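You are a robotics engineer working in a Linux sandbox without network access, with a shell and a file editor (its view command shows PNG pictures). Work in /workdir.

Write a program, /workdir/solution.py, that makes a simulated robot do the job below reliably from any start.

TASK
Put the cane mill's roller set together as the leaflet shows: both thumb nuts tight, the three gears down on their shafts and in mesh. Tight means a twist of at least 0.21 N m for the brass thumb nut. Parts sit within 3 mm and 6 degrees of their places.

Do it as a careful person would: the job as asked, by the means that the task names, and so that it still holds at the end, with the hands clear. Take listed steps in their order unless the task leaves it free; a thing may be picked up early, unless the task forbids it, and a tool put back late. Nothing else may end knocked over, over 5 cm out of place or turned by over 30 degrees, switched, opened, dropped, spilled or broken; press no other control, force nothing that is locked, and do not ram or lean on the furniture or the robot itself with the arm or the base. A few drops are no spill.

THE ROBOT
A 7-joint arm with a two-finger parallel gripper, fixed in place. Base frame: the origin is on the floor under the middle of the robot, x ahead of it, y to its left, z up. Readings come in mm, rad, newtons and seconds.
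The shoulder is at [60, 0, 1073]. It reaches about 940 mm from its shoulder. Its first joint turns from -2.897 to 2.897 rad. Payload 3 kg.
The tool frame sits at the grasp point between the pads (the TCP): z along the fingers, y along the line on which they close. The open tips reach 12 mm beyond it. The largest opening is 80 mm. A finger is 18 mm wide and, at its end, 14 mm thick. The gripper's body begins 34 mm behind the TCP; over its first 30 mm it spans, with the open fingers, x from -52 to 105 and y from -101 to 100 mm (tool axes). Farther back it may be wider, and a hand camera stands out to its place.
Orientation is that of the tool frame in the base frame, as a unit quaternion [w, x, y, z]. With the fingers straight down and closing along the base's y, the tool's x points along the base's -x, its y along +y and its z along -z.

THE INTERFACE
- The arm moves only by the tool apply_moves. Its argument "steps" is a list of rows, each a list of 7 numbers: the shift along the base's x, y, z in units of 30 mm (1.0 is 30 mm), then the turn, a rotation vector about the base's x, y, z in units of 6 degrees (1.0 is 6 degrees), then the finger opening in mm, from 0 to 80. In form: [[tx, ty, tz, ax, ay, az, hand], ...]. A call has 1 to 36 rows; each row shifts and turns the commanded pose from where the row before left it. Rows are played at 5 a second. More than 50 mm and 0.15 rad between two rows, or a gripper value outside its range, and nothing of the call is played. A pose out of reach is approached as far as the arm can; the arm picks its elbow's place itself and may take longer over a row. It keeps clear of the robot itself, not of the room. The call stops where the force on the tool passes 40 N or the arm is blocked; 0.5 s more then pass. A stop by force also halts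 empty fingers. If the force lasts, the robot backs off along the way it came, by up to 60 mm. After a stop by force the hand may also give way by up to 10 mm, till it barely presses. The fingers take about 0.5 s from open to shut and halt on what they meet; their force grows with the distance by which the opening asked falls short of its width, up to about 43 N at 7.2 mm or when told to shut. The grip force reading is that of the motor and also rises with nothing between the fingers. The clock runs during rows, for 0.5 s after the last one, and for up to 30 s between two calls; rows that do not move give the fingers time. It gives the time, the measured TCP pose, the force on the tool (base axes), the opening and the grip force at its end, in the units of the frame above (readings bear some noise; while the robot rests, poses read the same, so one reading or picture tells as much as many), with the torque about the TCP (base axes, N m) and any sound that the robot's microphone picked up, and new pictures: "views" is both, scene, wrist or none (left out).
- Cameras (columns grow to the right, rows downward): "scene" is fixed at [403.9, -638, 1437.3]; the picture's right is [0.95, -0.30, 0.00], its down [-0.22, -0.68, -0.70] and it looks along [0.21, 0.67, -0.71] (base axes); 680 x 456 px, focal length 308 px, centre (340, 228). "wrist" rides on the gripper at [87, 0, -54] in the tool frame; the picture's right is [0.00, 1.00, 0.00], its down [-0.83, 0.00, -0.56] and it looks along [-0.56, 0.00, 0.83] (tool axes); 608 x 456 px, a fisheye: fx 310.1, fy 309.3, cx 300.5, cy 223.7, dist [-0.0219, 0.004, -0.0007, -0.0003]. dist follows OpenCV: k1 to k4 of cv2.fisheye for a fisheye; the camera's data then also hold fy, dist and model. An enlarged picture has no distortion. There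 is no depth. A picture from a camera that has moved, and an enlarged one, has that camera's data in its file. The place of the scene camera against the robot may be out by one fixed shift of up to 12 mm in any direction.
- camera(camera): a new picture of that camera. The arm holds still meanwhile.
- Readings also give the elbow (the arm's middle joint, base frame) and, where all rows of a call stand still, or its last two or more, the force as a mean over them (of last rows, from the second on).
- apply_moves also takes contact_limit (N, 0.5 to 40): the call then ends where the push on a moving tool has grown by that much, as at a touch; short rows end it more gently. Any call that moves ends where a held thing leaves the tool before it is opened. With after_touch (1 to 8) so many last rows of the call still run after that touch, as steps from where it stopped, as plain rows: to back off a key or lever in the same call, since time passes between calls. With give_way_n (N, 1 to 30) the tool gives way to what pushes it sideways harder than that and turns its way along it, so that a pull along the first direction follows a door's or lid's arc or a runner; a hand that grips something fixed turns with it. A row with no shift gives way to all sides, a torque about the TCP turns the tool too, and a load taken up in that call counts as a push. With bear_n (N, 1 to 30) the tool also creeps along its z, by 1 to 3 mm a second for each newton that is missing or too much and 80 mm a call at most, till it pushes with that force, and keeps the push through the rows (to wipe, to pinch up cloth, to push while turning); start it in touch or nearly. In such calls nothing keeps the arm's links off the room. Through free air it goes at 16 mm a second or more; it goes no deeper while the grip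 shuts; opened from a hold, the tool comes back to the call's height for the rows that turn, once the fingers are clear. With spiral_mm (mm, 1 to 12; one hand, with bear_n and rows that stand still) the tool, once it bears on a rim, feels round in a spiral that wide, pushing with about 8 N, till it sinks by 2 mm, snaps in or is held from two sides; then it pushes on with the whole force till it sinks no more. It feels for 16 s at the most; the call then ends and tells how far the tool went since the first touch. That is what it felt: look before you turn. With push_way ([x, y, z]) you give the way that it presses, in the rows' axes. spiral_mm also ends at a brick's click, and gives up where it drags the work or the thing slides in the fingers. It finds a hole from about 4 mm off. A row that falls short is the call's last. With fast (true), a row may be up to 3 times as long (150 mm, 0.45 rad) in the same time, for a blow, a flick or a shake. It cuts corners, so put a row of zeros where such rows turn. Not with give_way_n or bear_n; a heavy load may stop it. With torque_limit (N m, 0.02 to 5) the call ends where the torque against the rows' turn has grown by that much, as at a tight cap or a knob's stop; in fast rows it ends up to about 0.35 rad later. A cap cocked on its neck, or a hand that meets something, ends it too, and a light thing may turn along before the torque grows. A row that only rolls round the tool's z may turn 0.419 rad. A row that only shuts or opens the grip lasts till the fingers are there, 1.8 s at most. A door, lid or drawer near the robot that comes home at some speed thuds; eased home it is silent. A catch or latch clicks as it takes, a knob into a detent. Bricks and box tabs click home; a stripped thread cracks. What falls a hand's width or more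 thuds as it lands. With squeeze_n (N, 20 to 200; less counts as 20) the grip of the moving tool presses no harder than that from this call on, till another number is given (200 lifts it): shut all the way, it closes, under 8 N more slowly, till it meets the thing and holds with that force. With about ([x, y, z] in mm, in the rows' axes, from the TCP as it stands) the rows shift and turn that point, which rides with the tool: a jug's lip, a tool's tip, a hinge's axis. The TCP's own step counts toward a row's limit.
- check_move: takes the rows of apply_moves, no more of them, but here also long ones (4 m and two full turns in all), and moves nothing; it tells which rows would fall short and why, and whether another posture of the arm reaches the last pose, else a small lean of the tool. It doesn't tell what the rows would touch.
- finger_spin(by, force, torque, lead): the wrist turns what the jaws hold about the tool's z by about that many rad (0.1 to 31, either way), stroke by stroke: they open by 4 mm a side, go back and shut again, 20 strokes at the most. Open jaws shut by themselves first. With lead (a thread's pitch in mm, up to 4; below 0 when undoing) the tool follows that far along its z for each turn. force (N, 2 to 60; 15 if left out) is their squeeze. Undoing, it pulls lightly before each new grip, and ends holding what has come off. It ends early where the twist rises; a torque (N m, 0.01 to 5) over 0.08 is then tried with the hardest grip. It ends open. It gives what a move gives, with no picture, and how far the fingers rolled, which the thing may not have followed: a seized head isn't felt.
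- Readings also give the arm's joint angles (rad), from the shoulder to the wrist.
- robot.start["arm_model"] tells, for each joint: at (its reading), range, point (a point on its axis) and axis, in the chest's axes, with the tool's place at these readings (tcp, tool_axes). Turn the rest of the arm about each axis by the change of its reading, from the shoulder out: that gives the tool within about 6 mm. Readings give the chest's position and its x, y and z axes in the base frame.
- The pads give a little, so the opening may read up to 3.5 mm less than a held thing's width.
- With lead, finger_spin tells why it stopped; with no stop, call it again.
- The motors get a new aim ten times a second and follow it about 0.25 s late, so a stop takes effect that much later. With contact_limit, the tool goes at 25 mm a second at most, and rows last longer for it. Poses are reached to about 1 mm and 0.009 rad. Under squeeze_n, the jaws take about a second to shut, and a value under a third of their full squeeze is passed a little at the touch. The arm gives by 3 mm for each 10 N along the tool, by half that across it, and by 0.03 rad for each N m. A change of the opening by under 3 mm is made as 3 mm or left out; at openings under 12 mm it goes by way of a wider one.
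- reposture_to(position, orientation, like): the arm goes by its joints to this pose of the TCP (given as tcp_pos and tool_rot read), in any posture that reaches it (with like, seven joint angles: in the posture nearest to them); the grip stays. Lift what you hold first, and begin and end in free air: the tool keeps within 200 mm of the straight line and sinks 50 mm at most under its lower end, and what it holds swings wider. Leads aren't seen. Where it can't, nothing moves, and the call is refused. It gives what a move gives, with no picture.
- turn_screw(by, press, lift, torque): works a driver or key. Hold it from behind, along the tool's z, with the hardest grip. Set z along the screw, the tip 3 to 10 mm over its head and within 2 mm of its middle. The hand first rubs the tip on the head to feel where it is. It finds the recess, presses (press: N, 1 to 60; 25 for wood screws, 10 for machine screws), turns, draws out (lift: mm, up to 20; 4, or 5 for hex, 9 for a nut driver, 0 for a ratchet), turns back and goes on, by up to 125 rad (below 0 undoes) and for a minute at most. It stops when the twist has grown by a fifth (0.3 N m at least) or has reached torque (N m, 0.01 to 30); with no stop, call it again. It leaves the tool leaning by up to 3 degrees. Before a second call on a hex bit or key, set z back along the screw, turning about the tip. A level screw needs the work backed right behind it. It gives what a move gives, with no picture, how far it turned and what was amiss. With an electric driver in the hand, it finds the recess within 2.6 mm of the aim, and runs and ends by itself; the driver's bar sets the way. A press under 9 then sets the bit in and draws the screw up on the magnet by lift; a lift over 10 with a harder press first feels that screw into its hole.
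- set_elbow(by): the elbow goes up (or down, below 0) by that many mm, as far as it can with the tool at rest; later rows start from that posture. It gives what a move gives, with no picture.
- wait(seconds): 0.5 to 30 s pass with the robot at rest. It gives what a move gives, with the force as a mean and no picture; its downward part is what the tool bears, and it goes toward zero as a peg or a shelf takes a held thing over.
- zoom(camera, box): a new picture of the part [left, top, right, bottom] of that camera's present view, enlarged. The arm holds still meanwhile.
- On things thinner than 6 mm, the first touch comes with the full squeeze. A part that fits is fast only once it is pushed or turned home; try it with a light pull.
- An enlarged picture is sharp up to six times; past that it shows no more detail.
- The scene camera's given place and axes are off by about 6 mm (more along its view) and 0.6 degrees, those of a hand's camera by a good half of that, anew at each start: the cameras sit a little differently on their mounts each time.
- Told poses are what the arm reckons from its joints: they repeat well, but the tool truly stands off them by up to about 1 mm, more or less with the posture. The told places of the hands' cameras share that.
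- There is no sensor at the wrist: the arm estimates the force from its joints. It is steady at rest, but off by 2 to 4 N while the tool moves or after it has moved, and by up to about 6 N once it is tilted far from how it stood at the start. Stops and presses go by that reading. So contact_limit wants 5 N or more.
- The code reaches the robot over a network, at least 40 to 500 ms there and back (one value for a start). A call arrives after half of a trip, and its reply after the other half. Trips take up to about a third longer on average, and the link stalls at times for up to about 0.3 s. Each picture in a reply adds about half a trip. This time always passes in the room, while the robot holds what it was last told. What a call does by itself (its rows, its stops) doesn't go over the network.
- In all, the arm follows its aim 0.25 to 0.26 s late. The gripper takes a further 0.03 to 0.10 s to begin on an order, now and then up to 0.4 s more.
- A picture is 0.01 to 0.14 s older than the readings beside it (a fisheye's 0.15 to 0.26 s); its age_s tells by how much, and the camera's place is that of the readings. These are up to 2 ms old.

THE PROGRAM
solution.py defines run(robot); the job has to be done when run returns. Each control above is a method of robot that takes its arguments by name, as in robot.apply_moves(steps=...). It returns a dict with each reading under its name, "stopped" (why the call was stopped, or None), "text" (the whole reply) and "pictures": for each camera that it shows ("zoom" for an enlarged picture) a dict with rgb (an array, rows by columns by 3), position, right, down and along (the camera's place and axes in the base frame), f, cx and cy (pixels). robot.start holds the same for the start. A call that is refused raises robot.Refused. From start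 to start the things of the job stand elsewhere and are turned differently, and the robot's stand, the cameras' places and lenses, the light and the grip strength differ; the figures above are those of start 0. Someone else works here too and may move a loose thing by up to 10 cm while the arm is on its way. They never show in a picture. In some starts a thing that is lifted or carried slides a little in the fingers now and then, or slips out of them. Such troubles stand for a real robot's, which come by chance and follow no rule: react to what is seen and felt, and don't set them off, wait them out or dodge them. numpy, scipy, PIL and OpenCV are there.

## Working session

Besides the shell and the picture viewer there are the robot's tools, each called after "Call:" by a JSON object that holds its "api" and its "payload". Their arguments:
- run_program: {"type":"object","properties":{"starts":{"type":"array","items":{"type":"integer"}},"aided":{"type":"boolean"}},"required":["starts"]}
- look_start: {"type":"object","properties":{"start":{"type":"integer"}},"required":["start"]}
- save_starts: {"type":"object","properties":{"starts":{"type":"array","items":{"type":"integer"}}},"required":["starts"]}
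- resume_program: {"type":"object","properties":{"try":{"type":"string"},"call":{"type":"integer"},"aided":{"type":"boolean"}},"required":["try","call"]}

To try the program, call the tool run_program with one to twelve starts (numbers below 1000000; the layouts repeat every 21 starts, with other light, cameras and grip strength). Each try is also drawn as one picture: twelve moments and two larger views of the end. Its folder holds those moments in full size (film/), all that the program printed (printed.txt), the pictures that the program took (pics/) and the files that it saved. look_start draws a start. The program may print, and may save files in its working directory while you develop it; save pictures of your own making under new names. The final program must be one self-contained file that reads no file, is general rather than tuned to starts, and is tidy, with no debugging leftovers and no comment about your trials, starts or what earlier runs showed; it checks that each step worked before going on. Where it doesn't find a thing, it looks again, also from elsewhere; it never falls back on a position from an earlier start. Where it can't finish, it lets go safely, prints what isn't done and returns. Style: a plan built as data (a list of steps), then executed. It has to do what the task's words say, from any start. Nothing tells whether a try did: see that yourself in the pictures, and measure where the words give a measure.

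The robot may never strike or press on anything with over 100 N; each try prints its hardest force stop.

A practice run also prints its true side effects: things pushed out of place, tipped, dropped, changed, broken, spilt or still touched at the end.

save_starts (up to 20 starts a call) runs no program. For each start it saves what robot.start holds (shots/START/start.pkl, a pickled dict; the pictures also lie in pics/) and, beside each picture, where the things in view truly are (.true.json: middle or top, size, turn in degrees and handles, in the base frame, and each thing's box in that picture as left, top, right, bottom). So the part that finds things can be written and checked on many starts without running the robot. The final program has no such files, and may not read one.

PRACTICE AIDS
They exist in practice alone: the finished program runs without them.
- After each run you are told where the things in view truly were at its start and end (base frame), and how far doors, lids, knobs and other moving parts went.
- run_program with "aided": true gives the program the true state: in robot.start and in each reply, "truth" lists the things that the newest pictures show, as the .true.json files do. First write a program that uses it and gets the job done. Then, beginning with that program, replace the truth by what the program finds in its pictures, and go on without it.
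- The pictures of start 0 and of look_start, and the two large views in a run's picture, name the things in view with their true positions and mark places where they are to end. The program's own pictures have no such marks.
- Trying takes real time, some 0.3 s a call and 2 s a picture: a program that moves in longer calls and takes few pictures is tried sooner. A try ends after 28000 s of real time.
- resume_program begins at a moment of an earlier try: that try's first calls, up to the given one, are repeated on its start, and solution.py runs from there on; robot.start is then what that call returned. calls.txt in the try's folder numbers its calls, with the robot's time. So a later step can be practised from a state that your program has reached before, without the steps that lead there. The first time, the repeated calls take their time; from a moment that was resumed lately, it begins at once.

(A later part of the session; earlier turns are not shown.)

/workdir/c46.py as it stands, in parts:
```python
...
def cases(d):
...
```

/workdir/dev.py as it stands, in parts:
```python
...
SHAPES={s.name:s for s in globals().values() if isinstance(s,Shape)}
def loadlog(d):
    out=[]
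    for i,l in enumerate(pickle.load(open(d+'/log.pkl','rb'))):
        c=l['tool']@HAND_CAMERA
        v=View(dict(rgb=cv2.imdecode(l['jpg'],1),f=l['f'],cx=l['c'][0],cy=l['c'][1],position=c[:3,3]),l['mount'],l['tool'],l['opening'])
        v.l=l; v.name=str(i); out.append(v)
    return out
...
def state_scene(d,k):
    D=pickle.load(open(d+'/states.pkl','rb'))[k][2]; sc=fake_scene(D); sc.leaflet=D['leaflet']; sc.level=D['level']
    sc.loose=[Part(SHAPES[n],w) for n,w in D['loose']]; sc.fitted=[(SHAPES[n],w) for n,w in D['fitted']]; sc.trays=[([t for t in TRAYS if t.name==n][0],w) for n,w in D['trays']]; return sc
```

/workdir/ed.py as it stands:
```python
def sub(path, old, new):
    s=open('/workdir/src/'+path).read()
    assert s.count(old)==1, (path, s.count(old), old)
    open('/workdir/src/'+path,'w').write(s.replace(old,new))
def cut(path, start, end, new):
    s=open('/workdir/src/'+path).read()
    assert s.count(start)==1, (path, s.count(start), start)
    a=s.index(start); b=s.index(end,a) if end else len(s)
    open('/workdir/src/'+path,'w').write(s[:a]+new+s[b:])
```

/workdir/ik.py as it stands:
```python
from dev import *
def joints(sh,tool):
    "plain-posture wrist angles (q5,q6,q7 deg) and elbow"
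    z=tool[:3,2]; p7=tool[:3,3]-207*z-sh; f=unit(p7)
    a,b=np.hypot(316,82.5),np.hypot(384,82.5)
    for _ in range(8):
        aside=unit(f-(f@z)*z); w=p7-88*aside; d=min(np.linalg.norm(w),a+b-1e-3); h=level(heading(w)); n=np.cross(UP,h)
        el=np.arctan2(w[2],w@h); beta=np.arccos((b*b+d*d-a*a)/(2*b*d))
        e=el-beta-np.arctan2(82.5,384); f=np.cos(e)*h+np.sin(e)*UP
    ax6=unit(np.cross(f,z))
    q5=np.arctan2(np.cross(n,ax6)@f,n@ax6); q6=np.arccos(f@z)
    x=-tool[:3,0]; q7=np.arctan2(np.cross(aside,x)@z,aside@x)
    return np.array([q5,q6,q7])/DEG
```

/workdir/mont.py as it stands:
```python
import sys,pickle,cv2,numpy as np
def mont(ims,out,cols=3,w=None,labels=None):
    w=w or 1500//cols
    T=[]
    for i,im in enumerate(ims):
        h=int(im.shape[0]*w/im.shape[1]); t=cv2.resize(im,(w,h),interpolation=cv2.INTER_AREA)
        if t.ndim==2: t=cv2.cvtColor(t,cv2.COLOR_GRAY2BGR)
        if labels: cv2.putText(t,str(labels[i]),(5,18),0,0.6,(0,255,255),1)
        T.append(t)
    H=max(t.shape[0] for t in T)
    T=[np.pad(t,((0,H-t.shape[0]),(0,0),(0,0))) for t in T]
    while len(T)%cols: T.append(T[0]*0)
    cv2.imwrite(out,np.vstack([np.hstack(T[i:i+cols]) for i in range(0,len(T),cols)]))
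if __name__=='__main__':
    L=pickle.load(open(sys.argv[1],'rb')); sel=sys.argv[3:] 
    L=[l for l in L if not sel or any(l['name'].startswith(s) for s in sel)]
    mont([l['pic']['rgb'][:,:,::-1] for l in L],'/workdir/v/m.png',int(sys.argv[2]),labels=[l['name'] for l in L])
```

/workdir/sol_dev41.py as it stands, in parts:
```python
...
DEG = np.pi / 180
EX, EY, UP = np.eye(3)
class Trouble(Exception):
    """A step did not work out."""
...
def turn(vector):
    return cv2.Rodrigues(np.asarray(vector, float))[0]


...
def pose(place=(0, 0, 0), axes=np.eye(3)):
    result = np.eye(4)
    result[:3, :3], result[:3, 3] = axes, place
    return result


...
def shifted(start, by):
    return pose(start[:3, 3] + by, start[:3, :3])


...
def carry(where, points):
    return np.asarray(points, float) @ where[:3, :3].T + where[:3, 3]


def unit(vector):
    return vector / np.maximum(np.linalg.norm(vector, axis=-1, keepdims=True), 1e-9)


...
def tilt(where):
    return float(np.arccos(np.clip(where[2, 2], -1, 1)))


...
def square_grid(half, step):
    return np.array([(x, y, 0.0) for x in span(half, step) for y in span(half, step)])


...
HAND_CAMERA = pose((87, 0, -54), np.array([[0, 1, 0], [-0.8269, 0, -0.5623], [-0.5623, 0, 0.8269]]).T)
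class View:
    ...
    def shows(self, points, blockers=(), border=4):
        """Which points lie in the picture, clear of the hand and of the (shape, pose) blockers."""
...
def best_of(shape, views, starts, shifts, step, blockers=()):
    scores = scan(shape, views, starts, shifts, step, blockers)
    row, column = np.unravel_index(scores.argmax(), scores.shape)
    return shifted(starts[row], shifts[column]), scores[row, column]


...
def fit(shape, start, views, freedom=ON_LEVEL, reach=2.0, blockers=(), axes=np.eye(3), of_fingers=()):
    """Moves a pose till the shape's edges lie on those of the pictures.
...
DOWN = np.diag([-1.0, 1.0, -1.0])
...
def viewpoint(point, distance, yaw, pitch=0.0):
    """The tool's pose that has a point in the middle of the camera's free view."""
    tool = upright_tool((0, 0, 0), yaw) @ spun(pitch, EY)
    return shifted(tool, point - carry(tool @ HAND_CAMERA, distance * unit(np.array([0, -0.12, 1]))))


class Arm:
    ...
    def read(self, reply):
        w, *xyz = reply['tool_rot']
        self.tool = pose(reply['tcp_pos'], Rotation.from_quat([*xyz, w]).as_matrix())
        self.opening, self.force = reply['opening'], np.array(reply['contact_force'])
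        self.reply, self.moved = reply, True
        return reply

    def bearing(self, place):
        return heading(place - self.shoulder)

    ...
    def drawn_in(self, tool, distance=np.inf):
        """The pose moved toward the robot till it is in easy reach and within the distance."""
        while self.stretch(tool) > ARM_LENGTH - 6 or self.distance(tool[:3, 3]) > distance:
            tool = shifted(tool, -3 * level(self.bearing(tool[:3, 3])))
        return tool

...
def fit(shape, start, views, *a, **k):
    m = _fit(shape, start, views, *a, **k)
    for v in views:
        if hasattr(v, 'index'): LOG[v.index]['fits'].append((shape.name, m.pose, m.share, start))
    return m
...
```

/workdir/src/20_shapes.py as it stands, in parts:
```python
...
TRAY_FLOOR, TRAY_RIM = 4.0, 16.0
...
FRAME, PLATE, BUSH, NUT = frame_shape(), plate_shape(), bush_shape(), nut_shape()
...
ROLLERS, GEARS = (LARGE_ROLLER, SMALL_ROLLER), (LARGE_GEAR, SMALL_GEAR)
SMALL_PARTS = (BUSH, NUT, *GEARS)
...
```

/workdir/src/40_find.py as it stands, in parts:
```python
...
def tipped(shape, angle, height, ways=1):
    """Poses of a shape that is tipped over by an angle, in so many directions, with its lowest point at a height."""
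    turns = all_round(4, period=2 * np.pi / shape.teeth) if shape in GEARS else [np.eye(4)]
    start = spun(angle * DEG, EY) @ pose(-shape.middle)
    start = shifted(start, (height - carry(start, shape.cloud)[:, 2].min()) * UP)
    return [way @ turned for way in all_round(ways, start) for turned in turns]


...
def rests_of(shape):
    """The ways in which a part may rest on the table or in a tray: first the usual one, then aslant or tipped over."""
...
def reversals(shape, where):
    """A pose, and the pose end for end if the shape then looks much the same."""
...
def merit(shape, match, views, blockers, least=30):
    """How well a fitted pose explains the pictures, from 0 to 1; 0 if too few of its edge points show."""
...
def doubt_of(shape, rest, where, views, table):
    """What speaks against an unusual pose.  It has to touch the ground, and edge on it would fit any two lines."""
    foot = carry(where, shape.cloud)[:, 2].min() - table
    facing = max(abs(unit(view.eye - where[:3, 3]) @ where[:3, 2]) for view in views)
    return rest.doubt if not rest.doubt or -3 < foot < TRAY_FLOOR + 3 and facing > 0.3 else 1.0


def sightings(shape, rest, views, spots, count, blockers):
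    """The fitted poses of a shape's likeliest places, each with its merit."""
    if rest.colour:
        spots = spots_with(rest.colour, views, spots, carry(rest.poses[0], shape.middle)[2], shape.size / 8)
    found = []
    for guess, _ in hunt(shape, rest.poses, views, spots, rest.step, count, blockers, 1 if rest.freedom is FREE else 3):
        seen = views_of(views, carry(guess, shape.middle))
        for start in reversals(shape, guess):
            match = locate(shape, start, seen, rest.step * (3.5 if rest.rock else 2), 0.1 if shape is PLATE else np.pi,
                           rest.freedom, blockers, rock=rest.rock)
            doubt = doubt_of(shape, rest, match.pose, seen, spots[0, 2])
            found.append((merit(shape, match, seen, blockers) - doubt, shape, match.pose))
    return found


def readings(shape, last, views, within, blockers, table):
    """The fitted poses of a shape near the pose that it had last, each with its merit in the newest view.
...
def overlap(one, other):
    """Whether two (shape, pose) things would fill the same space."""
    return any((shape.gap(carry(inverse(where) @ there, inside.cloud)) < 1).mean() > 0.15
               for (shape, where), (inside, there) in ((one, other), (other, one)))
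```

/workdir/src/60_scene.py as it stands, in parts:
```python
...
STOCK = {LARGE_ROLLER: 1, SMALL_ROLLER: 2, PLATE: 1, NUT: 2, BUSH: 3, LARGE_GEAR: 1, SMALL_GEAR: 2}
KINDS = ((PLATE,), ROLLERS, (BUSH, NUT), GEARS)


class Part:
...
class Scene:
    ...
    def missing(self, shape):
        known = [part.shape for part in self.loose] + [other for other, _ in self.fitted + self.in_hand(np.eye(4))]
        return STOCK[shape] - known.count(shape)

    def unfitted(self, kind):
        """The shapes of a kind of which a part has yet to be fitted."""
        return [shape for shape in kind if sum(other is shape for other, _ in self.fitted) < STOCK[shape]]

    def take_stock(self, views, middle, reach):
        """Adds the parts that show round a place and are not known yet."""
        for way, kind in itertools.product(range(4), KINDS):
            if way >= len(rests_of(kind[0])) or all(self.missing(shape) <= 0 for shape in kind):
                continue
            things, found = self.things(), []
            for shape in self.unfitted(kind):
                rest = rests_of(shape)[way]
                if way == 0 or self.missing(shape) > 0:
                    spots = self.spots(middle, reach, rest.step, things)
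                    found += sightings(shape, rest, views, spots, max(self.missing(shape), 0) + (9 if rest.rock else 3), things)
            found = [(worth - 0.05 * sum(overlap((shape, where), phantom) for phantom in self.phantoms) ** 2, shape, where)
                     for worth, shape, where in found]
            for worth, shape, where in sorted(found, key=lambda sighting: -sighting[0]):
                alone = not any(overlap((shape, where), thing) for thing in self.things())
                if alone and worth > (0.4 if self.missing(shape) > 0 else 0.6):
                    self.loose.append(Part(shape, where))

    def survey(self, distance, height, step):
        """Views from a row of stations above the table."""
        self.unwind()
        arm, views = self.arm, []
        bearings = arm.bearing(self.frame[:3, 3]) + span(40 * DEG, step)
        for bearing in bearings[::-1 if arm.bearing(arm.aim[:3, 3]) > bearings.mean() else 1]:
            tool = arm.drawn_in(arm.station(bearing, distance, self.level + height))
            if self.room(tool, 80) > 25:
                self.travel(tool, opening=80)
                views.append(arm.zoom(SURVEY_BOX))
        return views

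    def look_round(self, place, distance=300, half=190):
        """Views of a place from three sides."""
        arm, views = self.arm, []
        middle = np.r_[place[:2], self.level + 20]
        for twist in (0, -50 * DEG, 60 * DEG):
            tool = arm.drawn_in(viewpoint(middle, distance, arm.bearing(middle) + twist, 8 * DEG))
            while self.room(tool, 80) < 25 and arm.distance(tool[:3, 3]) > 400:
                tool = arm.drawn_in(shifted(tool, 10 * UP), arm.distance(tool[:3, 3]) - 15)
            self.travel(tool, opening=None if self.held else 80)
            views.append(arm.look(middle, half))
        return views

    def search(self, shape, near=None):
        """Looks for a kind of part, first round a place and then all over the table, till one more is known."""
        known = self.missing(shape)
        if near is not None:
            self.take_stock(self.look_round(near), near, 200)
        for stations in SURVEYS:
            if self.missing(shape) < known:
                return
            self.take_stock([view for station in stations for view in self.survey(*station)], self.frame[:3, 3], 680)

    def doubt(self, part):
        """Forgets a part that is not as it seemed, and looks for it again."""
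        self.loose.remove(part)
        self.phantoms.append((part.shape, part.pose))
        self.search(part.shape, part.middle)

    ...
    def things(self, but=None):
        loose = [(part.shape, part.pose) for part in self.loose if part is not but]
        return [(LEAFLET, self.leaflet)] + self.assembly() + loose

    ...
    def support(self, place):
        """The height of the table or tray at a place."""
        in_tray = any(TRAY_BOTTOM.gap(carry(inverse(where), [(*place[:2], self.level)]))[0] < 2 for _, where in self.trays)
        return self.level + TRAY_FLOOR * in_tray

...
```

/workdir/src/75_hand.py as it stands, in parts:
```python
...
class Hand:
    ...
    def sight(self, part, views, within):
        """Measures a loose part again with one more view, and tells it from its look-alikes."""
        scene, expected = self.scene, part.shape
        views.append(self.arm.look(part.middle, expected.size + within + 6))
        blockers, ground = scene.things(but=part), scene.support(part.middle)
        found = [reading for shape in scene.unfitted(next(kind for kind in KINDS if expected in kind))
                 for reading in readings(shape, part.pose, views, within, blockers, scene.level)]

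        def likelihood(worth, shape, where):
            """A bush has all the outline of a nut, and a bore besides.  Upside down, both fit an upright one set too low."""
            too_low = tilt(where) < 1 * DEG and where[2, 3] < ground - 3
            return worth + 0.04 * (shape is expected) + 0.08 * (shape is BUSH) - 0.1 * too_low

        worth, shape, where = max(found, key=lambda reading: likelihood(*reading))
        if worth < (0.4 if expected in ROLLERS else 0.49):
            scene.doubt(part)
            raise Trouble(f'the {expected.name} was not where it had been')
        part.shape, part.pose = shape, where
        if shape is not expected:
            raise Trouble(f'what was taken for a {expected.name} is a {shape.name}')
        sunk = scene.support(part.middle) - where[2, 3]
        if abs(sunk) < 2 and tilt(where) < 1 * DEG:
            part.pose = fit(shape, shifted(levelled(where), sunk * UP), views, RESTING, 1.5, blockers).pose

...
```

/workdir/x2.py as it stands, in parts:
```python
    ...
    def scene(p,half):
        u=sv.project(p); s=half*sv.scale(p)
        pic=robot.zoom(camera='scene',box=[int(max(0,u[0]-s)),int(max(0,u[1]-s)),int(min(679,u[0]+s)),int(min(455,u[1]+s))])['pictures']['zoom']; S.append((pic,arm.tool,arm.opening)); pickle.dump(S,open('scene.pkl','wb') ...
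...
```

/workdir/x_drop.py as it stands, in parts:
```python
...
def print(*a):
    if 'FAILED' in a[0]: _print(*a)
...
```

```bash
cd /workdir && export OMP_NUM_THREADS=1 OPENBLAS_NUM_THREADS=1; for d in runs/044_*; do echo "== $d"; cut -c1-260 $d/printed.txt | sort | uniq -c | sort -rn | head -4; grep -E "RESULT|reposture" $d/log.txt | cut -c1-170; done; python3 - <<'E'
from ik import *
sh=np.array([60,0,1073.])
for r in (400,500,600,700,780,850):
    print(r,[int(joints(sh,pose((60+r,0,760),turn(-a*DEG*EY)@DOWN))[1]*(1 if abs(joints(sh,pose((60+r,0,760),turn(-a*DEG*EY)@DOWN))[0])<90 else -1)) for a in range(-50,51,10)])
E
```

```text
== runs/044_start500
t145 v21 reposture [0.033, -0.276, -0.002, 2.192, -0.003, 1.227, 0.003](0.24469326588666915, 0.004799622460494028)
t267 v27 reposture [-0.017, -0.278, 0.009, 2.194, -0.002, 1.225, 0.002](0.42394479873013324, 0.004093369375485988)
== runs/044_start501
t142 v24 reposture [0.689, -0.278, 0.021, 2.194, 0.005, 1.225, -0.003](0.5097483935693679, 0.002853683305295182)
RESULT bush FAILED [([460.0, 248.0, 759.0], 90)] state 1
RESULT small gear FAILED [([606.0, 352.0, 768.0], 90)] state 2
RESULT large gear FAILED [([586.0, 253.0, 776.0], 90)] state 3
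RESULT thumb nut FAILED [([600.0, 112.0, 764.0], 175)] state 4
== runs/044_start502
t195 v30 reposture [0.054, -0.274, -0.005, 2.192, -0.002, 1.229, 0.002](0.27861180955085746, 0.004006631265852112)
RESULT bush True takes 2 attempt 0 [([545.0, -24.0, 747.0], 0)] state 1
t348 v53 reposture [0.047, -0.278, 0.002, 2.196, -0.002, 1.222, 0.003](0.6464362472665063, 0.0022227658449246747)
t396 v59 reposture [0.124, -0.276, -0.014, 2.194, -0.003, 1.225, 0.002](0.3554794980863979, 0.0009401210512082127)
RESULT thumb nut FAILED [([595.0, 58.0, 755.0], 90)] state 2
t716 v125 reposture [0.056, -0.276, -0.007, 2.194, -0.002, 1.223, -0.002](0.45614005821829806, 0.004159980149542422)
t749 v128 reposture [0.051, -0.278, -0.003, 2.194, 0.0, 1.223, 0.002](0.7825774030951954, 0.0034998965885835657)
t844 v139 reposture [0.108, -0.274, 0.007, 2.192, 0.003, 1.229, 0.0](0.3331100406590047, 0.00690228800211709)
RESULT large gear FAILED [([583.0, -175.0, 776.0], 90)] state 3
== runs/044_start503
      1 Traceback (most recent call last):
      1 The arm stays in its posture: it found no way there; nothing moved
      1 <run_path>.Trouble: the arm fell short of a pose
      1   File "solution.py", line 938, in reach
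t126 v21 reposture [2.299, 0.829, -1.792, 2.339, 0.262, 0.375, 0.764](135.39138168732444, 1.2965980956156329)
RESULT large gear FAILED [([650.0, 213.0, 776.0], 90)] state 1
RESULT thumb nut FAILED [([328.0, 437.0, 749.0], 180)] state 2
== runs/044_start506
RESULT small gear True takes 3 attempt 0 [([404.0, 299.0, 751.0], 0)] state 1
t290 v43 reposture [0.829, -0.276, 0.007, 2.19, 0.002, 1.23, -0.002](0.5838475939802984, 0.004557754161472348)
RESULT bush FAILED [([510.0, 351.0, 755.0], 90)] state 2
RESULT large gear FAILED [([635.0, 169.0, 776.0], 90)] state 3
t1185 v188 reposture [0.778, -0.274, 0.023, 2.189, 0.007, 1.23, 0.0](0.5976067244730642, 0.00868410450003185)
RESULT small gear True takes 1 attempt 3 [([424.0, 299.0, 751.0], 0)] state 4
== runs/044_start507
t171 v28 reposture [0.653, -0.276, 0.026, 2.194, 0.002, 1.227, 0.0](0.3214838520668721, 0.006448969142925494)
t215 v32 reposture [0.648, -0.278, 0.03, 2.196, 0.01, 1.222, -0.007](0.421816994787316, 0.002245365559072229)
t248 v35 reposture [0.663, -0.274, 0.017, 2.192, 0.003, 1.227, -0.007](0.3494446359844822, 0.005186932621532069)
RESULT small gear FAILED [([488.0, 214.0, 755.0], 180)] state 1
t308 v41 reposture [0.775, -0.279, 0.051, 2.197, 0.012, 1.22, -0.012](0.5026670321873155, 0.004491036128963001)
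t537 v90 reposture [1.192, -0.276, 0.037, 2.196, 0.009, 1.222, -0.01](0.4789883314811592, 0.0037046170576076135)
RESULT bush FAILED [([629.0, 56.0, 757.0], 158)] state 2
t824 v140 reposture [0.768, -0.278, 0.023, 2.197, 0.009, 1.22, -0.007](0.11422208058893343, 0.0021519018265122748)
RESULT large gear True takes 3 attempt 1 [([414.0, 368.0, 751.0], 0)] state 3
t1052 v164 reposture [0.799, -0.276, 0.023, 2.196, 0.01, 1.223, -0.01](0.29504844587769724, 0.0050991758167451525)
RESULT large gear FAILED [([466.0, 353.0, 772.0], 90)] state 4
== runs/044_start509
RESULT small gear True takes 2 attempt 2 [([583.0, 19.0, 751.0], 0)] state 1
RESULT large gear FAILED [([601.0, -423.0, 772.0], 90)] state 2
t727 v112 reposture [-0.04, -0.276, -0.003, 2.194, 0.002, 1.227, 0.002](0.12907714810789453, 0.0033200080377800215)
RESULT small gear FAILED [([603.0, -284.0, 769.0], 90)] state 3
t996 v143 reposture [-0.056, -0.279, -0.009, 2.196, -0.007, 1.222, 0.005](0.4541924092868602, 0.004488874577368254)
RESULT bush FAILED [([606.0, -184.0, 760.0], 90)] state 4
t1443 v220 reposture [-0.209, -0.278, 0.002, 2.194, 0.002, 1.227, -0.005](0.4533272886728902, 0.005000091350044257)
== runs/044_start510
      1 The arm stays in its posture: it found no way there; nothing moved
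t164 v25 reposture [1.199, -0.278, 0.042, 2.194, 0.007, 1.225, -0.007](0.35230184698334477, 0.00292447500060239)
RESULT thumb nut FAILED [([181.0, 553.0, 758.0], 90)] state 1
t528 v91 reposture [2.854, 0.559, -1.998, 2.747, 2.461, 0.286, -1.977](190.928442278897, 0.9020215913652048)
t550 v92 reposture [0.956, -0.278, 0.024, 2.196, 0.007, 1.225, -0.007](0.45588146429428145, 0.002015141214595213)
t644 v101 reposture [0.752, -0.278, 0.01, 2.196, 0.003, 1.223, -0.003](0.5349582079470802, 0.0009185972583453574)
RESULT small gear FAILED [([478.0, 136.0, 768.0], 90)] state 2
t1100 v162 reposture [0.646, -0.278, 0.028, 2.197, 0.003, 1.223, -0.007](0.6939196843665211, 0.004531260274637099)
RESULT bush FAILED [([514.0, 181.0, 759.0], 90)] state 3
== runs/044_start511
      2   File "solution.py", line 2100, in g
      2     try: r = f(self, *a, **k)
      2              ~^^^^^^^^^^^^^^^
      1 ValueError: max() iterable argument is empty
t151 v21 reposture [-0.602, -0.279, 0.002, 2.196, 0.0, 1.223, 0.0](0.18005164797924345, 0.004812676917762084)
RESULT thumb nut FAILED [([656.0, -206.0, 753.0], 180)] state 1
== runs/044_start514
      2   File "solution.py", line 2100, in g
      2     try: r = f(self, *a, **k)
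      2              ~^^^^^^^^^^^^^^^
      1 ValueError: max() iterable argument is empty
t171 v27 reposture [0.607, -0.278, 0.012, 2.196, 0.005, 1.223, -0.007](0.32749090149715104, 0.00267930711345074)
RESULT bush FAILED [([576.0, 118.0, 753.0], 11)] state 1
t398 v71 reposture [1.232, -0.278, 0.044, 2.194, 0.016, 1.225, -0.014](0.763465611327425, 0.0029289082565420047)
t491 v78 reposture [0.754, -0.276, 0.016, 2.192, 0.005, 1.227, 0.0](0.359269199551249, 0.004814465475757786)
t526 v81 reposture [-1.096, 1.286, 2.145, 2.737, -1.674, 0.922, 1.026](33.76147965598789, 0.9021787743688949)
t650 v98 reposture [1.393, -0.279, -0.016, 2.196, -0.003, 1.222, 0.003](0.5684110728086881, 0.00292207747548313)
RESULT thumb nut FAILED [([-21.0, 658.0, 759.0], 90)] state 2
RESULT small gear True takes 3 attempt 0 [([596.0, 24.0, 751.0], 0)] state 3
t1185 v180 reposture [0.969, -0.278, 0.021, 2.194, 0.005, 1.225, -0.009](0.3117253556305073, 0.003195946718077275)
400 [75, 63, 50, 36, 21, 6, 11, -1, -15, -30, -46]
500 [88, 74, 60, 46, 31, 16, 0, 9, -5, -20, -35]
600 [110, 90, 74, 58, 43, 27, 11, 21, 6, -9, -24]
700 [119, 110, 100, 76, 57, 40, 24, 8, 22, 4, -11]
780 [120, 111, 101, 91, 80, 57, 37, 20, 4, 29, 2]
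850 [121, 111, 101, 91, 81, 69, 58, 38, 18, 3, 19]
```

```bash
cd /workdir && export OMP_NUM_THREADS=1 OPENBLAS_NUM_THREADS=1; python3 - <<'E'
from c46 import *
for s in '500 501 502 503 506 507 509 510 511 514'.split():
    try: print(s,[(t,sh.name,tl) for t,sh,near,c,tl,k in cases('runs/044_start'+s)])
    except Exception as e: print(s,e)
E
cat c44.py
```

```text
500 []
501 [(119, 'bush', 90), (354, 'small gear', 90), (627, 'large gear', 90), (946, 'thumb nut', 175)]
502 [(376, 'thumb nut', 90), (779, 'large gear', 180)]
503 [(172, 'large gear', 90), (822, 'thumb nut', 180)]
506 [(124, 'small gear', 180), (313, 'bush', 180), (677, 'large gear', 90), (1045, 'small gear', 180)]
507 [(127, 'small gear', 180), (333, 'bush', 158), (708, 'large gear', 180), (1013, 'large gear', 90)]
509 [(169, 'small gear', 28), (373, 'large gear', 180), (789, 'small gear', 180), (1024, 'bush', 90)]
510 [(142, 'thumb nut', 90), (588, 'small gear', 90), (1032, 'bush', 90)]
511 [(176, 'thumb nut', 180)]
514 [(129, 'bush', 11), (568, 'thumb nut', 90)]
"replay small-part sights: c44.py rundir..."
from dev import *
import re,time
for d in sys.argv[1:]:
    V=loadlog(d); k=-1; n=0
    for l in open(d+'/log.txt'):
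        if '=====' in l: k+=1
        m=re.match(r't\d+ v(\d+) sight (bush|thumb nut|\w+ gear) \[(.*?)\] yaw (\S+) tilt (\S+) m(.*)',l)
        if not m: continue
        n+=1
        sh=SHAPES[m[2]]; p=np.array(m[3].split(),float); v=V[int(m[1])]; sc=state_scene(d,k)
        first=np.linalg.norm(v.tool[:3,3]-p)>58
        if not first and n%4: continue
        w=flat(*p,float(m[4])*DEG)
        part=min(sc.loose,key=lambda q:apart(q.pose,w)); part=part if apart(part.pose,w)<20 else None
        B=sc.things(but=part); t=time.process_time(); F=[]
        for s in (GEARS if sh in GEARS else (BUSH,NUT)):
            F.append(readings(s,shifted(w,(1.5,-1,0)),[v],14 if first else 4,B,sc.level))
        if F[1][0][1] is sh: F.reverse()
        best=max(F[0]+F[1],key=lambda f:f[0])
        print(d[-3:],m[1],m[2][:7],'old',m[6],'|',' | '.join(' '.join('%.2f'%max(f[0],0) for f in G) for G in F),'->',best[1].name[:7],'dz%.1f tilt%.0f'%(carry(best[2],best[1].cloud)[:,2].min()-sc.support(p),tilt(best[2])/DEG),'%.1fs'%(time.process_time()-t),flush=True)
```

```bash
cd /workdir && export OMP_NUM_THREADS=1 OPENBLAS_NUM_THREADS=1; python3 c47.py 501:119 501:354 501:627 502:376 503:172 510:142 509:1024 507:1013
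```

```text
501:119 bush [466.09 252.24 760.15] yaw 43.8 tilt 90.6 0.38 0.48 [ 1.35 -0.63  0.85] [0.18, -0.01, 0.1] coarse 0.39 foot 3.8
501:354 small gear [612.19 343.47 768.54] yaw -1.4 tilt 90.9 0.24 0.43 [0.08 0.26 0.38] [-0.03, 0.2, -0.31] coarse 0.26 foot 3.2
501:627 large gear [596.43 250.01 775.62] yaw 68.6 tilt 90.3 0.31 0.48 [ 0.22  0.23 -0.43] [0.21, 0.31, -0.12] coarse 0.35 foot 3.1
502:376 thumb nut [604.93 59.07 752.34] yaw 7.2 tilt 92.1 0.42 0.48 [ 1.49  0.06 -2.97] [0.26, 0.15, 0.1] coarse 0.43 foot -2.5
503:172 large gear [653.02 202.55 774.79] yaw 15.3 tilt 90.5 0.46 0.61 [-0.57 -0.37 -1.3 ] [-0.03, 0.24, -0.34] coarse 0.48 foot 3.8
510:142 thumb nut [180.66 562.08 755.33] yaw 84.8 tilt 90.6 0.38 0.41 [-2.53  0.87 -2.77] [0.08, 0.0, -0.12] coarse 0.37 foot 0.7
509:1024 bush [602.58 -184.03 759.74] yaw -68.3 tilt 89.1 0.45 0.59 [-0.4   1.87 -0.39] [-0.25, -0.34, 0.07] coarse 0.45 foot 4.3
507:1013 large gear [473.87 362.05 766.01] yaw -14.2 tilt 94.8 0.27 0.35 [ 1.31  0.64 -6.89] [0.23, 0.09, 0.09] coarse 0.30 foot -6.2
```

View /workdir/v/m.png

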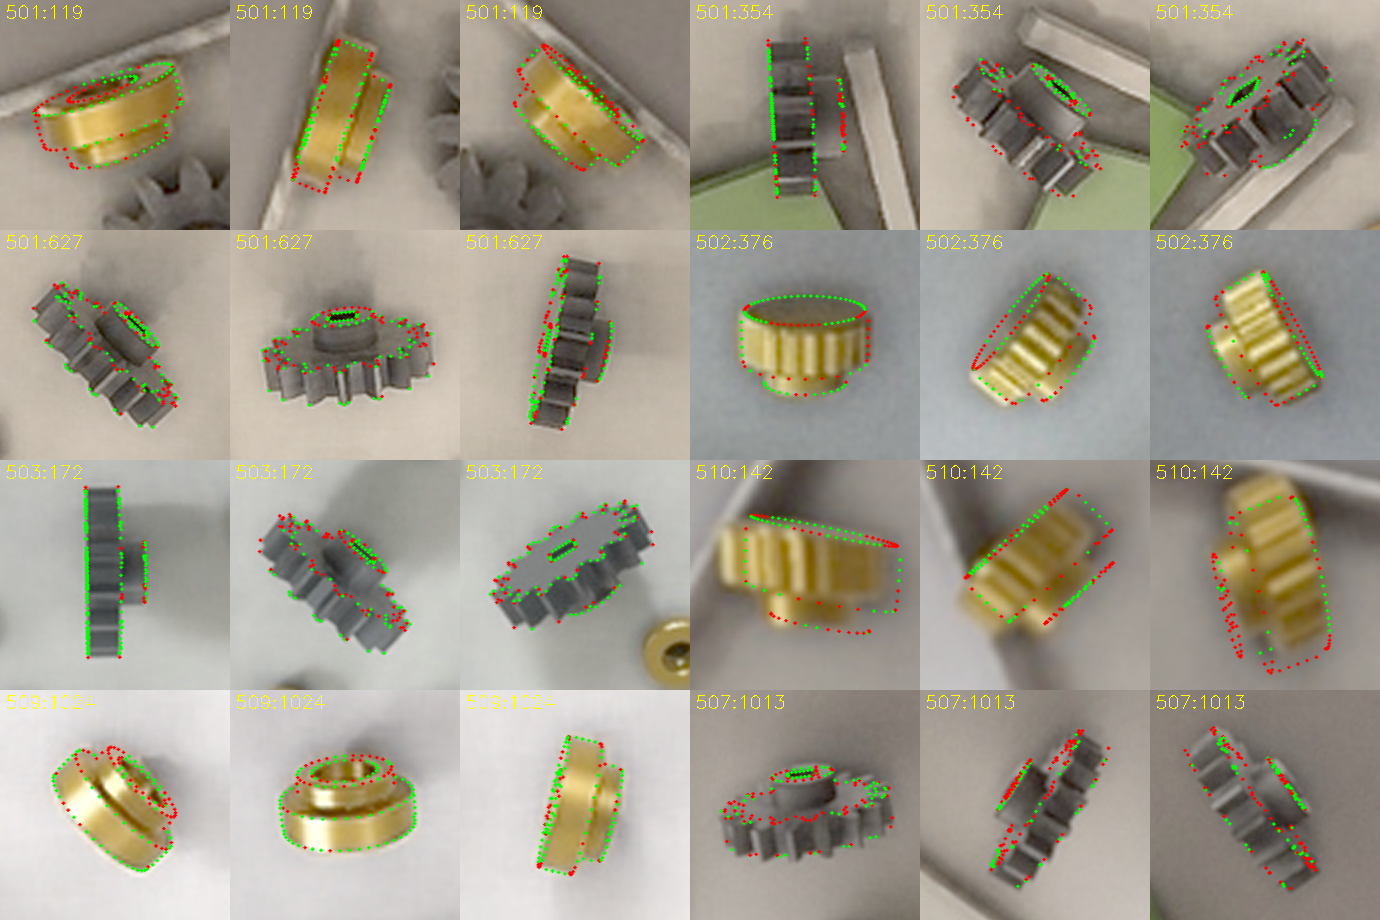

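```bash
cd /workdir && awk '/t313 TOSS/,/RESULT/' runs/044_start506/log.txt | grep -v " play " | cut -c1-190 | head -40; echo; awk '/t373 TOSS/,/RESULT/' runs/044_start509/log.txt | grep -v " play " | cut -c1-190 | head -50;  echo; awk '/t779 TOSS/,/RESULT/' runs/044_start502/log.txt | grep -v " play " | cut -c1-190 | head -40
```

```text
t313 TOSS bush [504.60 398.24 814.32] yaw -6.9 tilt 92.1 -> [([501.0, 366.0, 747.0], 180)]
t327 v49 search bush missing 0 ['[693.53 122.03 743.89] yaw -0.0 tilt 0.0', '[642.57 327.25 743.88] yaw -0.0 tilt 0.0', '[499.87 366.64 741.32] yaw 0.0 tilt 0.0']
t330 v50 sight bush [501.41 366.81 754.27] yaw 180.0 tilt 180.0 m0.75,0.77
t350 v54 sight bush [501.07 366.62 755.02] yaw -179.9 tilt 180.0 m0.62,0.67
t354 v55 sight bush [501.08 366.62 755.04] yaw -179.9 tilt 180.0 m0.71,0.71
t354 v55 approach lean44 tw-8 d663 lasting False op46
t361 v56 measure [-0.83 -0.17  4.37] slant 135.9 moved 0.97 m0.90,0.90
   goal tilt 102 lift 12 lean 34
t373 v57 measure [-0.9   0.08  4.28] slant 135.9 moved 0.28 m0.86,0.86
t375 v57 lower to 1.3: [0.51 0.24 1.15]
t378 v57 let_go truth [([510.0, 351.0, 755.0], 90)]
t378 v57 set_down 
t445 v74 search bush missing 0 ['[693.53 122.03 743.89] yaw -0.0 tilt 0.0', '[642.57 327.25 743.88] yaw -0.0 tilt 0.0', '[506.20 344.66 755.67] yaw -122.1 tilt 91.3']
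t445 v74 sight TROUBLE the bush was not where it had been m0.37,0.46
   attempt failed: the bush was not where it had been
t461 v74 recover 
t612 v116 search bush missing 1 ['[693.53 122.03 743.89] yaw -0.0 tilt 0.0', '[642.57 327.25 743.88] yaw -0.0 tilt 0.0']
t612 v116 sight TROUBLE the bush was not where it had been m0.34,0.46
   attempt failed: the bush was not where it had been
t634 v116 recover 
   attempt failed: not found
t638 v116 recover 
   attempt failed: not found
RESULT bush FAILED [([510.0, 351.0, 755.0], 90)] state 2

t373 TOSS large gear [642.07 -162.89 816.83] yaw -112.9 tilt 92.1 -> [([616.0, -205.0, 755.0], 180)]
t388 v52 search large gear missing 0 ['[754.09 -166.67 740.81] yaw 17.4 tilt 0.0']
t407 v55 search large gear missing 0 ['[754.04 -238.81 740.38] yaw -40.2 tilt 0.0']
t407 v55 approach TROUBLE there is no way to take the large gear m0.50,0.47
   attempt failed: there is no way to take the large gear
t413 v55 recover 
t430 v58 search large gear missing 0 ['[615.46 -204.04 765.49] yaw 143.8 tilt 180.0']
t430 v58 approach TROUBLE there is no way to take the large gear m0.12,0.08
   attempt failed: there is no way to take the large gear
t437 v58 recover 
t456 v62 sight large gear [615.75 -204.29 765.82] yaw 143.7 tilt 180.0 m0.18,0.22
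t466 v63 sight large gear [615.75 -204.32 765.77] yaw 143.7 tilt 180.0 m0.22,0.14
t466 v63 approach lean48 tw46 d634 lasting False op79
t478 v64 measure [-0.37 -0.01  3.5 ] slant 132.0 moved 1.09 m0.93,0.93
   goal tilt 93 lift 12 lean 39
t487 v65 measure [-0.3  -0.02  3.58] slant 132.0 moved 0.11 m0.79,0.78
t491 v65 lower to -3.2: [ 0.43  0.05 -2.87]
t494 v65 let_go truth [([601.0, -423.0, 772.0], 90)]
t494 v65 set_down 
t512 EXTRA ['out of reach, approached as far as the arm can: row 1 (row 1: the arm is stretched; short by 3.0 mm and 0.017 rad)'] ['stopped', 'text', 'out of reach, approached as far as the 
t512 v68 approach TROUBLE the arm fell short of a pose m
   attempt failed: the arm fell short of a pose
t516 v68 recover 
t534 EXTRA ['out of reach, approached as far as the arm can: row 1 (row 1: the arm is stretched; short by 3.0 mm and 0.017 rad)'] ['stopped', 'text', 'out of reach, approached as far as the 
t534 EXTRA ['out of reach, approached as far as the arm can: row 1 (row 1: the arm is stretched; short by 3.0 mm and 0.017 rad)'] ['stopped', 'text', 'out of reach, approached as far as the 
t534 v71 approach TROUBLE the arm fell short of a pose m
   attempt failed: the arm fell short of a pose
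RESULT large gear FAILED [([601.0, -423.0, 772.0], 90)] state 2

t779 TOSS large gear [562.33 79.00 812.74] yaw 146.6 tilt 91.9 -> [([523.0, 43.0, 751.0], 180)]
t793 v134 search large gear missing 0 ['[523.53 43.43 761.86] yaw -159.2 tilt 180.0']
t814 v138 sight large gear [523.44 43.12 762.12] yaw -159.2 tilt 180.0 m0.29,0.13
t824 v139 sight large gear [523.42 43.09 762.09] yaw -159.2 tilt 180.0 m0.22,0.21
t824 v139 approach lean52 tw-53 d503 lasting False op79
   attempt failed: the arm was stopped: stopped in row 3: the held thing left the tool; the commanded pose is now the measured one
t844 v139 reposture [0.108, -0.274, 0.007, 2.192, 0.003, 1.229, 0.0](0.3331100406590047, 0.00690228800211709)
t856 v142 search large gear missing 0 ['[532.39 39.69 761.32] yaw -160.9 tilt 180.0']
t856 v142 recover 
t876 v146 sight large gear [532.43 39.61 761.41] yaw -160.9 tilt 180.0 m0.30,0.21
t885 v147 sight large gear [532.33 39.62 761.55] yaw -160.9 tilt 180.0 m0.24,0.17
t885 v147 approach lean52 tw146 d339 lasting False op79
t895 v148 measure [-0.67 -0.03  2.26] slant 128.6 moved 0.73 m0.72,0.90
   goal tilt 93 lift 0 lean 36
t908 v149 measure [-0.64 -0.02  2.3 ] slant 128.6 moved 0.05 m0.86,0.85
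t911 v149 lower to -0.2: [-0.14  0.29  0.46]
t913 v149 let_go truth [([583.0, -175.0, 776.0], 90)]
t913 v149 set_down 
t1000 v166 search large gear missing 0 ['[854.76 90.05 767.46] yaw 49.6 tilt 41.7']
t1000 v166 sight TROUBLE the large gear was not where it had been m0.46,0.43
   attempt failed: the large gear was not where it had been
t1034 v166 recover 
t1228 v208 search large gear missing 1 []
t1228 v208 sight TROUBLE the large gear was not where it had been m0.56,0.44
   attempt failed: the large gear was not where it had been
t1263 v208 recover 
   attempt failed: not found
RESULT large gear FAILED [([583.0, -175.0, 776.0], 90)] state 3
```

```bash
cd /workdir && export OMP_NUM_THREADS=1 OPENBLAS_NUM_THREADS=1; cat ed.py; cp -r src src_bak5; cat > c48.py <<'E'
"replay sights of parts that were set down on their side"
from dev import *
import re,ast,time
for s in sys.argv[1:]:
    d='runs/044_start'+s; L=open(d+'/log.txt').read().split('\n'); V=loadlog(d); shape=None; k=0
    for i,l in enumerate(L):
        m=re.match(r't(\d+) TOSS (.*?) \[',l)
        if m: shape=SHAPES[m[2]]
        m=re.match(r't\d+ v(\d+) let_go truth (.*)',l)
        if not m or shape is None: continue
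        T=[t for t in ast.literal_eval(m[2]) if 80<t[1]<100]
        if len(T)!=1: continue
        r=next((x for x in L[i:] if x.startswith('RESULT')),None)
        if not r: continue
        sc=state_scene(d,int(r.split()[-1])); c=np.array(T[0][0]); views=V[int(m[1])+1:int(m[1])+5]
        views=[v for v in views if v.shows(c[None]).all()]
        P=[shifted(w,c-carry(w,shape.middle)) for w in tipped(shape,90,0,36)]
        g,_=best_of(shape,views,P,square_grid(2,1),1.5); g=shifted(g,(2,-2,0)); t=time.process_time(); out=[]
        kind=GEARS if shape in GEARS else (BUSH,NUT)
        F=[readings(sh,g,views,14,sc.things(),sc.level) for sh in sorted(kind,key=lambda x:x is not shape)]
        w=F[0][0][2]
        print(s,m[1],shape.name,len(views),' | '.join(' '.join('%.2f'%max(f[0],0) for f in G) for G in F),carry(w,shape.middle)-c,'tilt %.0f'%(tilt(w)/DEG),'each',['%.2f'%merit(shape,fit(shape,w,[v],(.01,)*3+(1e-4,)*3,.6),[v],()) for v in views],[round(float(unit(v.eye-c)@w[:3,2]),2) for v in views],flush=True)
E
python3 c48.py 502 506 507 509 514
```

```text
def sub(path, old, new):
    s=open('/workdir/src/'+path).read()
    assert s.count(old)==1, (path, s.count(old), old)
    open('/workdir/src/'+path,'w').write(s.replace(old,new))
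def cut(path, start, end, new):
    s=open('/workdir/src/'+path).read()
    assert s.count(start)==1, (path, s.count(start), start)
    a=s.index(start); b=s.index(end,a) if end else len(s)
    open('/workdir/src/'+path,'w').write(s[:a]+new+s[b:])
502 149 large gear 4 0.56 0.11 0.09 0.00 0.56 | 0.00 0.18 0.00 0.00 0.00 [-0.07 -0.14 -0.37] tilt 90 each ['0.68', '0.71', '0.65', '0.70'] [-0.33, -0.12, -0.26, 0.29]
506 31 small gear 4 0.58 0.13 0.11 0.00 0.58 | 0.00 0.12 0.00 0.00 0.00 [-0.83 -0.34  0.07] tilt 90 each ['0.74', '0.66', '0.62', '0.75'] [-0.32, -0.12, -0.25, 0.26]
506 57 bush 4 0.00 0.15 0.15 0.17 0.00 | 0.00 0.24 0.26 0.16 0.26 [ 0.09 -0.05  0.21] tilt 89 each ['0.71', '0.68', '0.72', '0.77'] [-0.27, -0.08, -0.21, 0.24]
506 216 small gear 4 0.56 0.14 0.09 0.00 0.56 | 0.00 0.11 0.00 0.00 0.00 [-0.14  0.14  0.3 ] tilt 90 each ['0.78', '0.69', '0.62', '0.69'] [-0.33, -0.13, -0.25, 0.26]
507 147 large gear 4 0.61 0.10 0.10 0.00 0.61 | 0.00 0.13 0.00 0.00 0.00 [-0.26 -0.78 -0.13] tilt 90 each ['0.69', '0.64', '0.59', '0.80'] [-0.34, -0.16, -0.23, 0.28]
509 65 large gear 4 0.00 0.12 0.08 0.00 0.00 | 0.00 0.14 0.00 0.00 0.00 [0.05 1.55 0.  ] tilt 90 each ['0.74', '0.68', '0.63', '0.75'] [-0.35, -0.18, -0.21, -0.35]
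509 128 small gear 4 0.00 0.17 0.14 0.00 0.00 | 0.00 0.13 0.11 0.00 0.00 [ 0.02  0.82 -0.17] tilt 90 each ['0.73', '0.75', '0.73', '0.73'] [-0.31, -0.08, -0.29, -0.31]
509 156 bush 4 0.00 0.20 0.20 0.18 0.57 | 0.00 0.21 0.21 0.00 0.00 [-0.38  1.13 -0.13] tilt 89 each ['0.67', '0.69', '0.74', '0.61'] [-0.22, 0.06, -0.32, -0.0]
514 153 small gear 4 0.54 0.16 0.09 0.00 0.54 | 0.00 0.12 0.00 0.02 0.00 [ 0.81 -0.24 -0.54] tilt 90 each ['0.73', '0.79', '0.60', '0.66'] [-0.3, -0.05, -0.29, 0.25]
```

```bash
cd /workdir && export OMP_NUM_THREADS=1 OPENBLAS_NUM_THREADS=1; python3 - <<'E'
from ed import *
sub('40_find.py',"for view in views)\n    return rest.doubt if not rest.doubt or -3 < foot < TRAY_FLOOR + 3 and facing > 0.3 else 1.0","for view in views)\n    return rest.doubt if not rest.doubt or -3 < foot < TRAY_FLOOR + 3 and facing > 0.27 else 1.0")
sub('40_find.py',"        for start in reversals(shape, guess):\n","        for start in reversals(shape, guess) if seen else ():\n")
cut('60_scene.py',"    def take_stock(self, views","    def survey(",'''    def likelihood(self, worth, shape, where):
        """A sighting's merit, less where such a part was seen in vain before.

        A bush or nut that is upside down fits an upright one set too low.
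        """
        too_low = shape in SMALL_PARTS and tilt(where) < 1 * DEG and where[2, 3] < self.support(where[:3, 3]) - 3
        return worth - 0.1 * too_low - 0.05 * sum(overlap((shape, where), phantom) for phantom in self.phantoms) ** 2

    def adopt(self, found, least):
        """Counts the best sightings among the loose parts.  One more than the stock holds has to be a clear one."""
        for worth, shape, where in sorted(found, key=lambda sighting: -sighting[0]):
            if worth > (least if self.missing(shape) > 0 else CLEAR) and not any(
                    overlap((shape, where), thing) for thing in self.things()):
                self.loose.append(Part(shape, where))

    def take_stock(self, views, middle, reach, sure=FAINT):
        """Adds the parts that show round a place and are not known yet.

        Sightings that are not sure have to wait till all ways to rest have been tried.
        """
        found = []
        for way, kind in itertools.product(range(4), KINDS):
            if way >= len(rests_of(kind[0])) or all(self.missing(shape) <= 0 for shape in kind):
                continue
            things = self.things()
            for shape in self.unfitted(kind):
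                rest = rests_of(shape)[way]
                if way == 0 or self.missing(shape) > 0:
                    spots, count = self.spots(middle, reach, rest.step, things), max(self.missing(shape), 0)
                    found += [(self.likelihood(worth, shape, where), shape, where) for worth, where in
                              sightings(shape, rest, views, spots, count + (9 if rest.rock else 3), things)]
            self.adopt(found, sure)
        self.adopt(found, FAINT)

''')
sub('40_find.py',"found.append((merit(shape, match, seen, blockers) - doubt, shape, match.pose))","found.append((merit(shape, match, seen, blockers) - doubt, match.pose))")
sub('60_scene.py',"KINDS = ((PLATE,), ROLLERS, (BUSH, NUT), GEARS)\n","KINDS = ((PLATE,), ROLLERS, (BUSH, NUT), GEARS)\nFAINT, CLEAR = 0.4, 0.6\n")
sub('60_scene.py',"self.take_stock(self.look_round(near), near, 200)","self.take_stock(self.look_round(near), near, 200, CLEAR)")
sub('60_scene.py',"""            self.take_stock([view for station in stations for view in self.survey(*station)], self.frame[:3, 3], 680)""","""            views = [view for station in stations for view in self.survey(*station)]
            self.take_stock(views, self.frame[:3, 3], 680, CLEAR)""")
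sub('60_scene.py',"""        for twist in (0, -50 * DEG, 60 * DEG):
            tool = arm.drawn_in(viewpoint(middle, distance, arm.bearing(middle) + twist, 8 * DEG))""","""        for twist, pitch in ((0, 4), (-50, -8), (60, -8)):
            tool = arm.drawn_in(viewpoint(middle, distance, arm.bearing(middle) + twist * DEG, pitch * DEG))""")
cut('75_hand.py',"        blockers, ground = scene.things(but=part)","            scene.doubt(part)\n            raise Trouble(f'the {expected.name} was not",'''        blockers = scene.things(but=part)
        found = [reading for shape in scene.unfitted(next(kind for kind in KINDS if expected in kind))
                 for reading in readings(shape, part.pose, views, within, blockers, scene.level)]
        # A bush has all the outline of a nut, and a bore besides.
        worth, shape, where = max(found, key=lambda reading: scene.likelihood(*reading) + 0.04 * (reading[1] is expected)
                                  + 0.08 * (reading[1] is BUSH))
        if worth < (FAINT if expected in ROLLERS or part.lying else 0.49):
''')
E
grep -n "viewpoint" src/*; python3 - <<'E'
from dev import *
for p in (8,4,0,-8):
    t=viewpoint(np.zeros(3),300,0,p*DEG); e=(t@HAND_CAMERA)[:3,3]; print(p,e,np.arccos(e[2]/300)/DEG,t[:3,3],t[:3,2])
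E
```

```text
src/50_arm.py:16:def viewpoint(point, distance, yaw, pitch=0.0):
src/60_scene.py:64:            tool = arm.drawn_in(viewpoint(middle, distance, bearing + twist * DEG, pitch * DEG))
src/60_scene.py:181:            tool = arm.drawn_in(viewpoint(middle, distance, arm.bearing(middle) + twist * DEG, pitch * DEG))
8 [-99.51   0.   283.01] 19.37779639130952 [-20.88   0.   217.42] [-0.14  0.   -0.99]
4 [-119.01    0.    275.37] 23.376959909107168 [-35.99   0.   215.44] [-0.07  0.   -1.  ]
0 [-137.93    0.    266.4 ] 27.37635635893146 [-50.93   0.   212.4 ] [ 0.  0. -1.]
-8 [-173.67    0.    244.61] 35.37553109165743 [-80.     0.   203.25] [ 0.14  0.   -0.99]
```

```bash
cd /workdir && export OMP_NUM_THREADS=1 OPENBLAS_NUM_THREADS=1; cat c14.py; cat c45.py; python3 c14.py > /tmp/c14_old.txt 2>&1; cat /tmp/c14_old.txt | cut -c1-220
```

```text
from dev import *
import time
SEATS=[(LARGE_ROLLER,flat(*SHAFTS[0],ROLLER_FOOT))]+[(SMALL_ROLLER,flat(*s,ROLLER_FOOT)) for s in SHAFTS[1:]]+[(PLATE,flat(0,0,POST_TOP))]+[(NUT,flat(*s,POST_TOP+6)) for s in POSTS]+[(BUSH,flat(*s,POST_TOP)) for s in SHAFTS]+[(g,flat(*s,123.3)) for g,s in zip((LARGE_GEAR,SMALL_GEAR,SMALL_GEAR),SHAFTS)]
for s in map(int,sys.argv[1:]):
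    sc=stored_scene(s); arm=sc.arm; t0=time.time(); out=[]
    for sh,seat in SEATS:
        P=[p for p in sc.loose if p.shape is sh]; nm=sh.name[0]+sh.name.split()[-1][0]
        try: p,g,op=choose_grip(sc,P,sc.frame@seat,[])
        except Exception as e: out.append(nm+' NOGRIP'); sc.fitted.append((sh,seat)); continue
        t=p.pose@g.tool; room=np.sort(sc.hand_gaps(t,op)); txt=''
        if lean_of(t)>9*DEG or p.lying or op-g.girth<10 or arm.stretch(t)>712: txt+='%s lean%d tw%d d%d sp%d r%.1f%s'%('L' if p.lying else '',lean_of(t)/DEG,arm.attitude(t)[2]/DEG,arm.stretch(t),op-g.girth,room[0],'' if g.lasting else ' h%d g%d'%(g.tool[2,3],g.girth-g.width))
        sc.loose.remove(p); arm.tool=t
        if not g.lasting:
            sc.held=Part(sh,centred(sh,inverse(g.tool))); r=choose_goal(sc,bench_goals(sc,True),g.width); txt+=' bench %s'%(r and (round(arm.distance(r[0][:3,3])),round(lean_of(r[0]@g.tool)/DEG)),)
        sc.held=Part(sh,inverse(g.tool if sh not in ROLLERS else grip_at((0,0,94),0)))
        n=1 if sh is PLATE else 4 if sh in GEARS else 36
        r=choose_goal(sc,[(0,sc.frame@seat@w) for w in all_round(n)],HANDLES[sh][0])
        if r is None: txt+=' NOGOAL bench %s'%(choose_goal(sc,bench_goals(sc,False),g.width) is not None)
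        else:
            t=r[0]@inverse(sc.held.pose); room=np.sort(sc.hand_gaps(t,r[1]))
            if arm.stretch(t)>712 or room[0]<1.2: txt+=' >sp%d d%d r%.1f'%(r[1]-HANDLES[sh][0],arm.stretch(t),room[0])
        if txt: out.append(nm+' '+txt)
        sc.held=None; sc.fitted.append((sh,seat))
    print(s,' | '.join(out),'(%.0fs)'%(time.time()-t0),flush=True)
"planner check for tipped parts"
from dev import *
import time
sc=stored_scene(2); sc.arm.tool=sc.arm.aim=sc.arm.station(0,500,950)
place=clear_spots(sc,30)[0][1]; print(place)
for sh in SMALL_PARTS:
    w=shifted(tipped(sh,180,0)[0],place); out=[]
    for n in range(3):
        p=Part(sh,w); sc.loose.append(p); t=time.time()
        _,g,op=choose_grip(sc,[p],sc.frame,[]); sc.loose.remove(p)
        if g is None: out.append('NOGRIP'); break
        sc.held=Part(sh,inverse(g.tool)); r=choose_goal(sc,bench_goals(sc,g.lasting),g.width); sc.held=None
        if r is None: out.append('NOGOAL'); break
        out.append('lean%.0f phi%.0f h%.1f w%.0f -> tilt%.0f lift%.0f lean%.0f (%.1fs)'%(lean_of(w@g.tool)/DEG,lean_of(g.tool)/DEG,g.tool[2,3],g.width,tilt(r[0])/DEG,carry(r[0],sh.cloud)[:,2].min()-sc.support(r[0][:3,3]),lean_of(r[0]@g.tool)/DEG,time.time()-t))
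        if tilt(r[0])<45*DEG: break
        w=shifted(spun(heading(r[0][:3,2]))@tipped(sh,90,0)[0],np.r_[r[0][:2,3],sc.support(r[0][:3,3])])
    print(sh.name,out)
```

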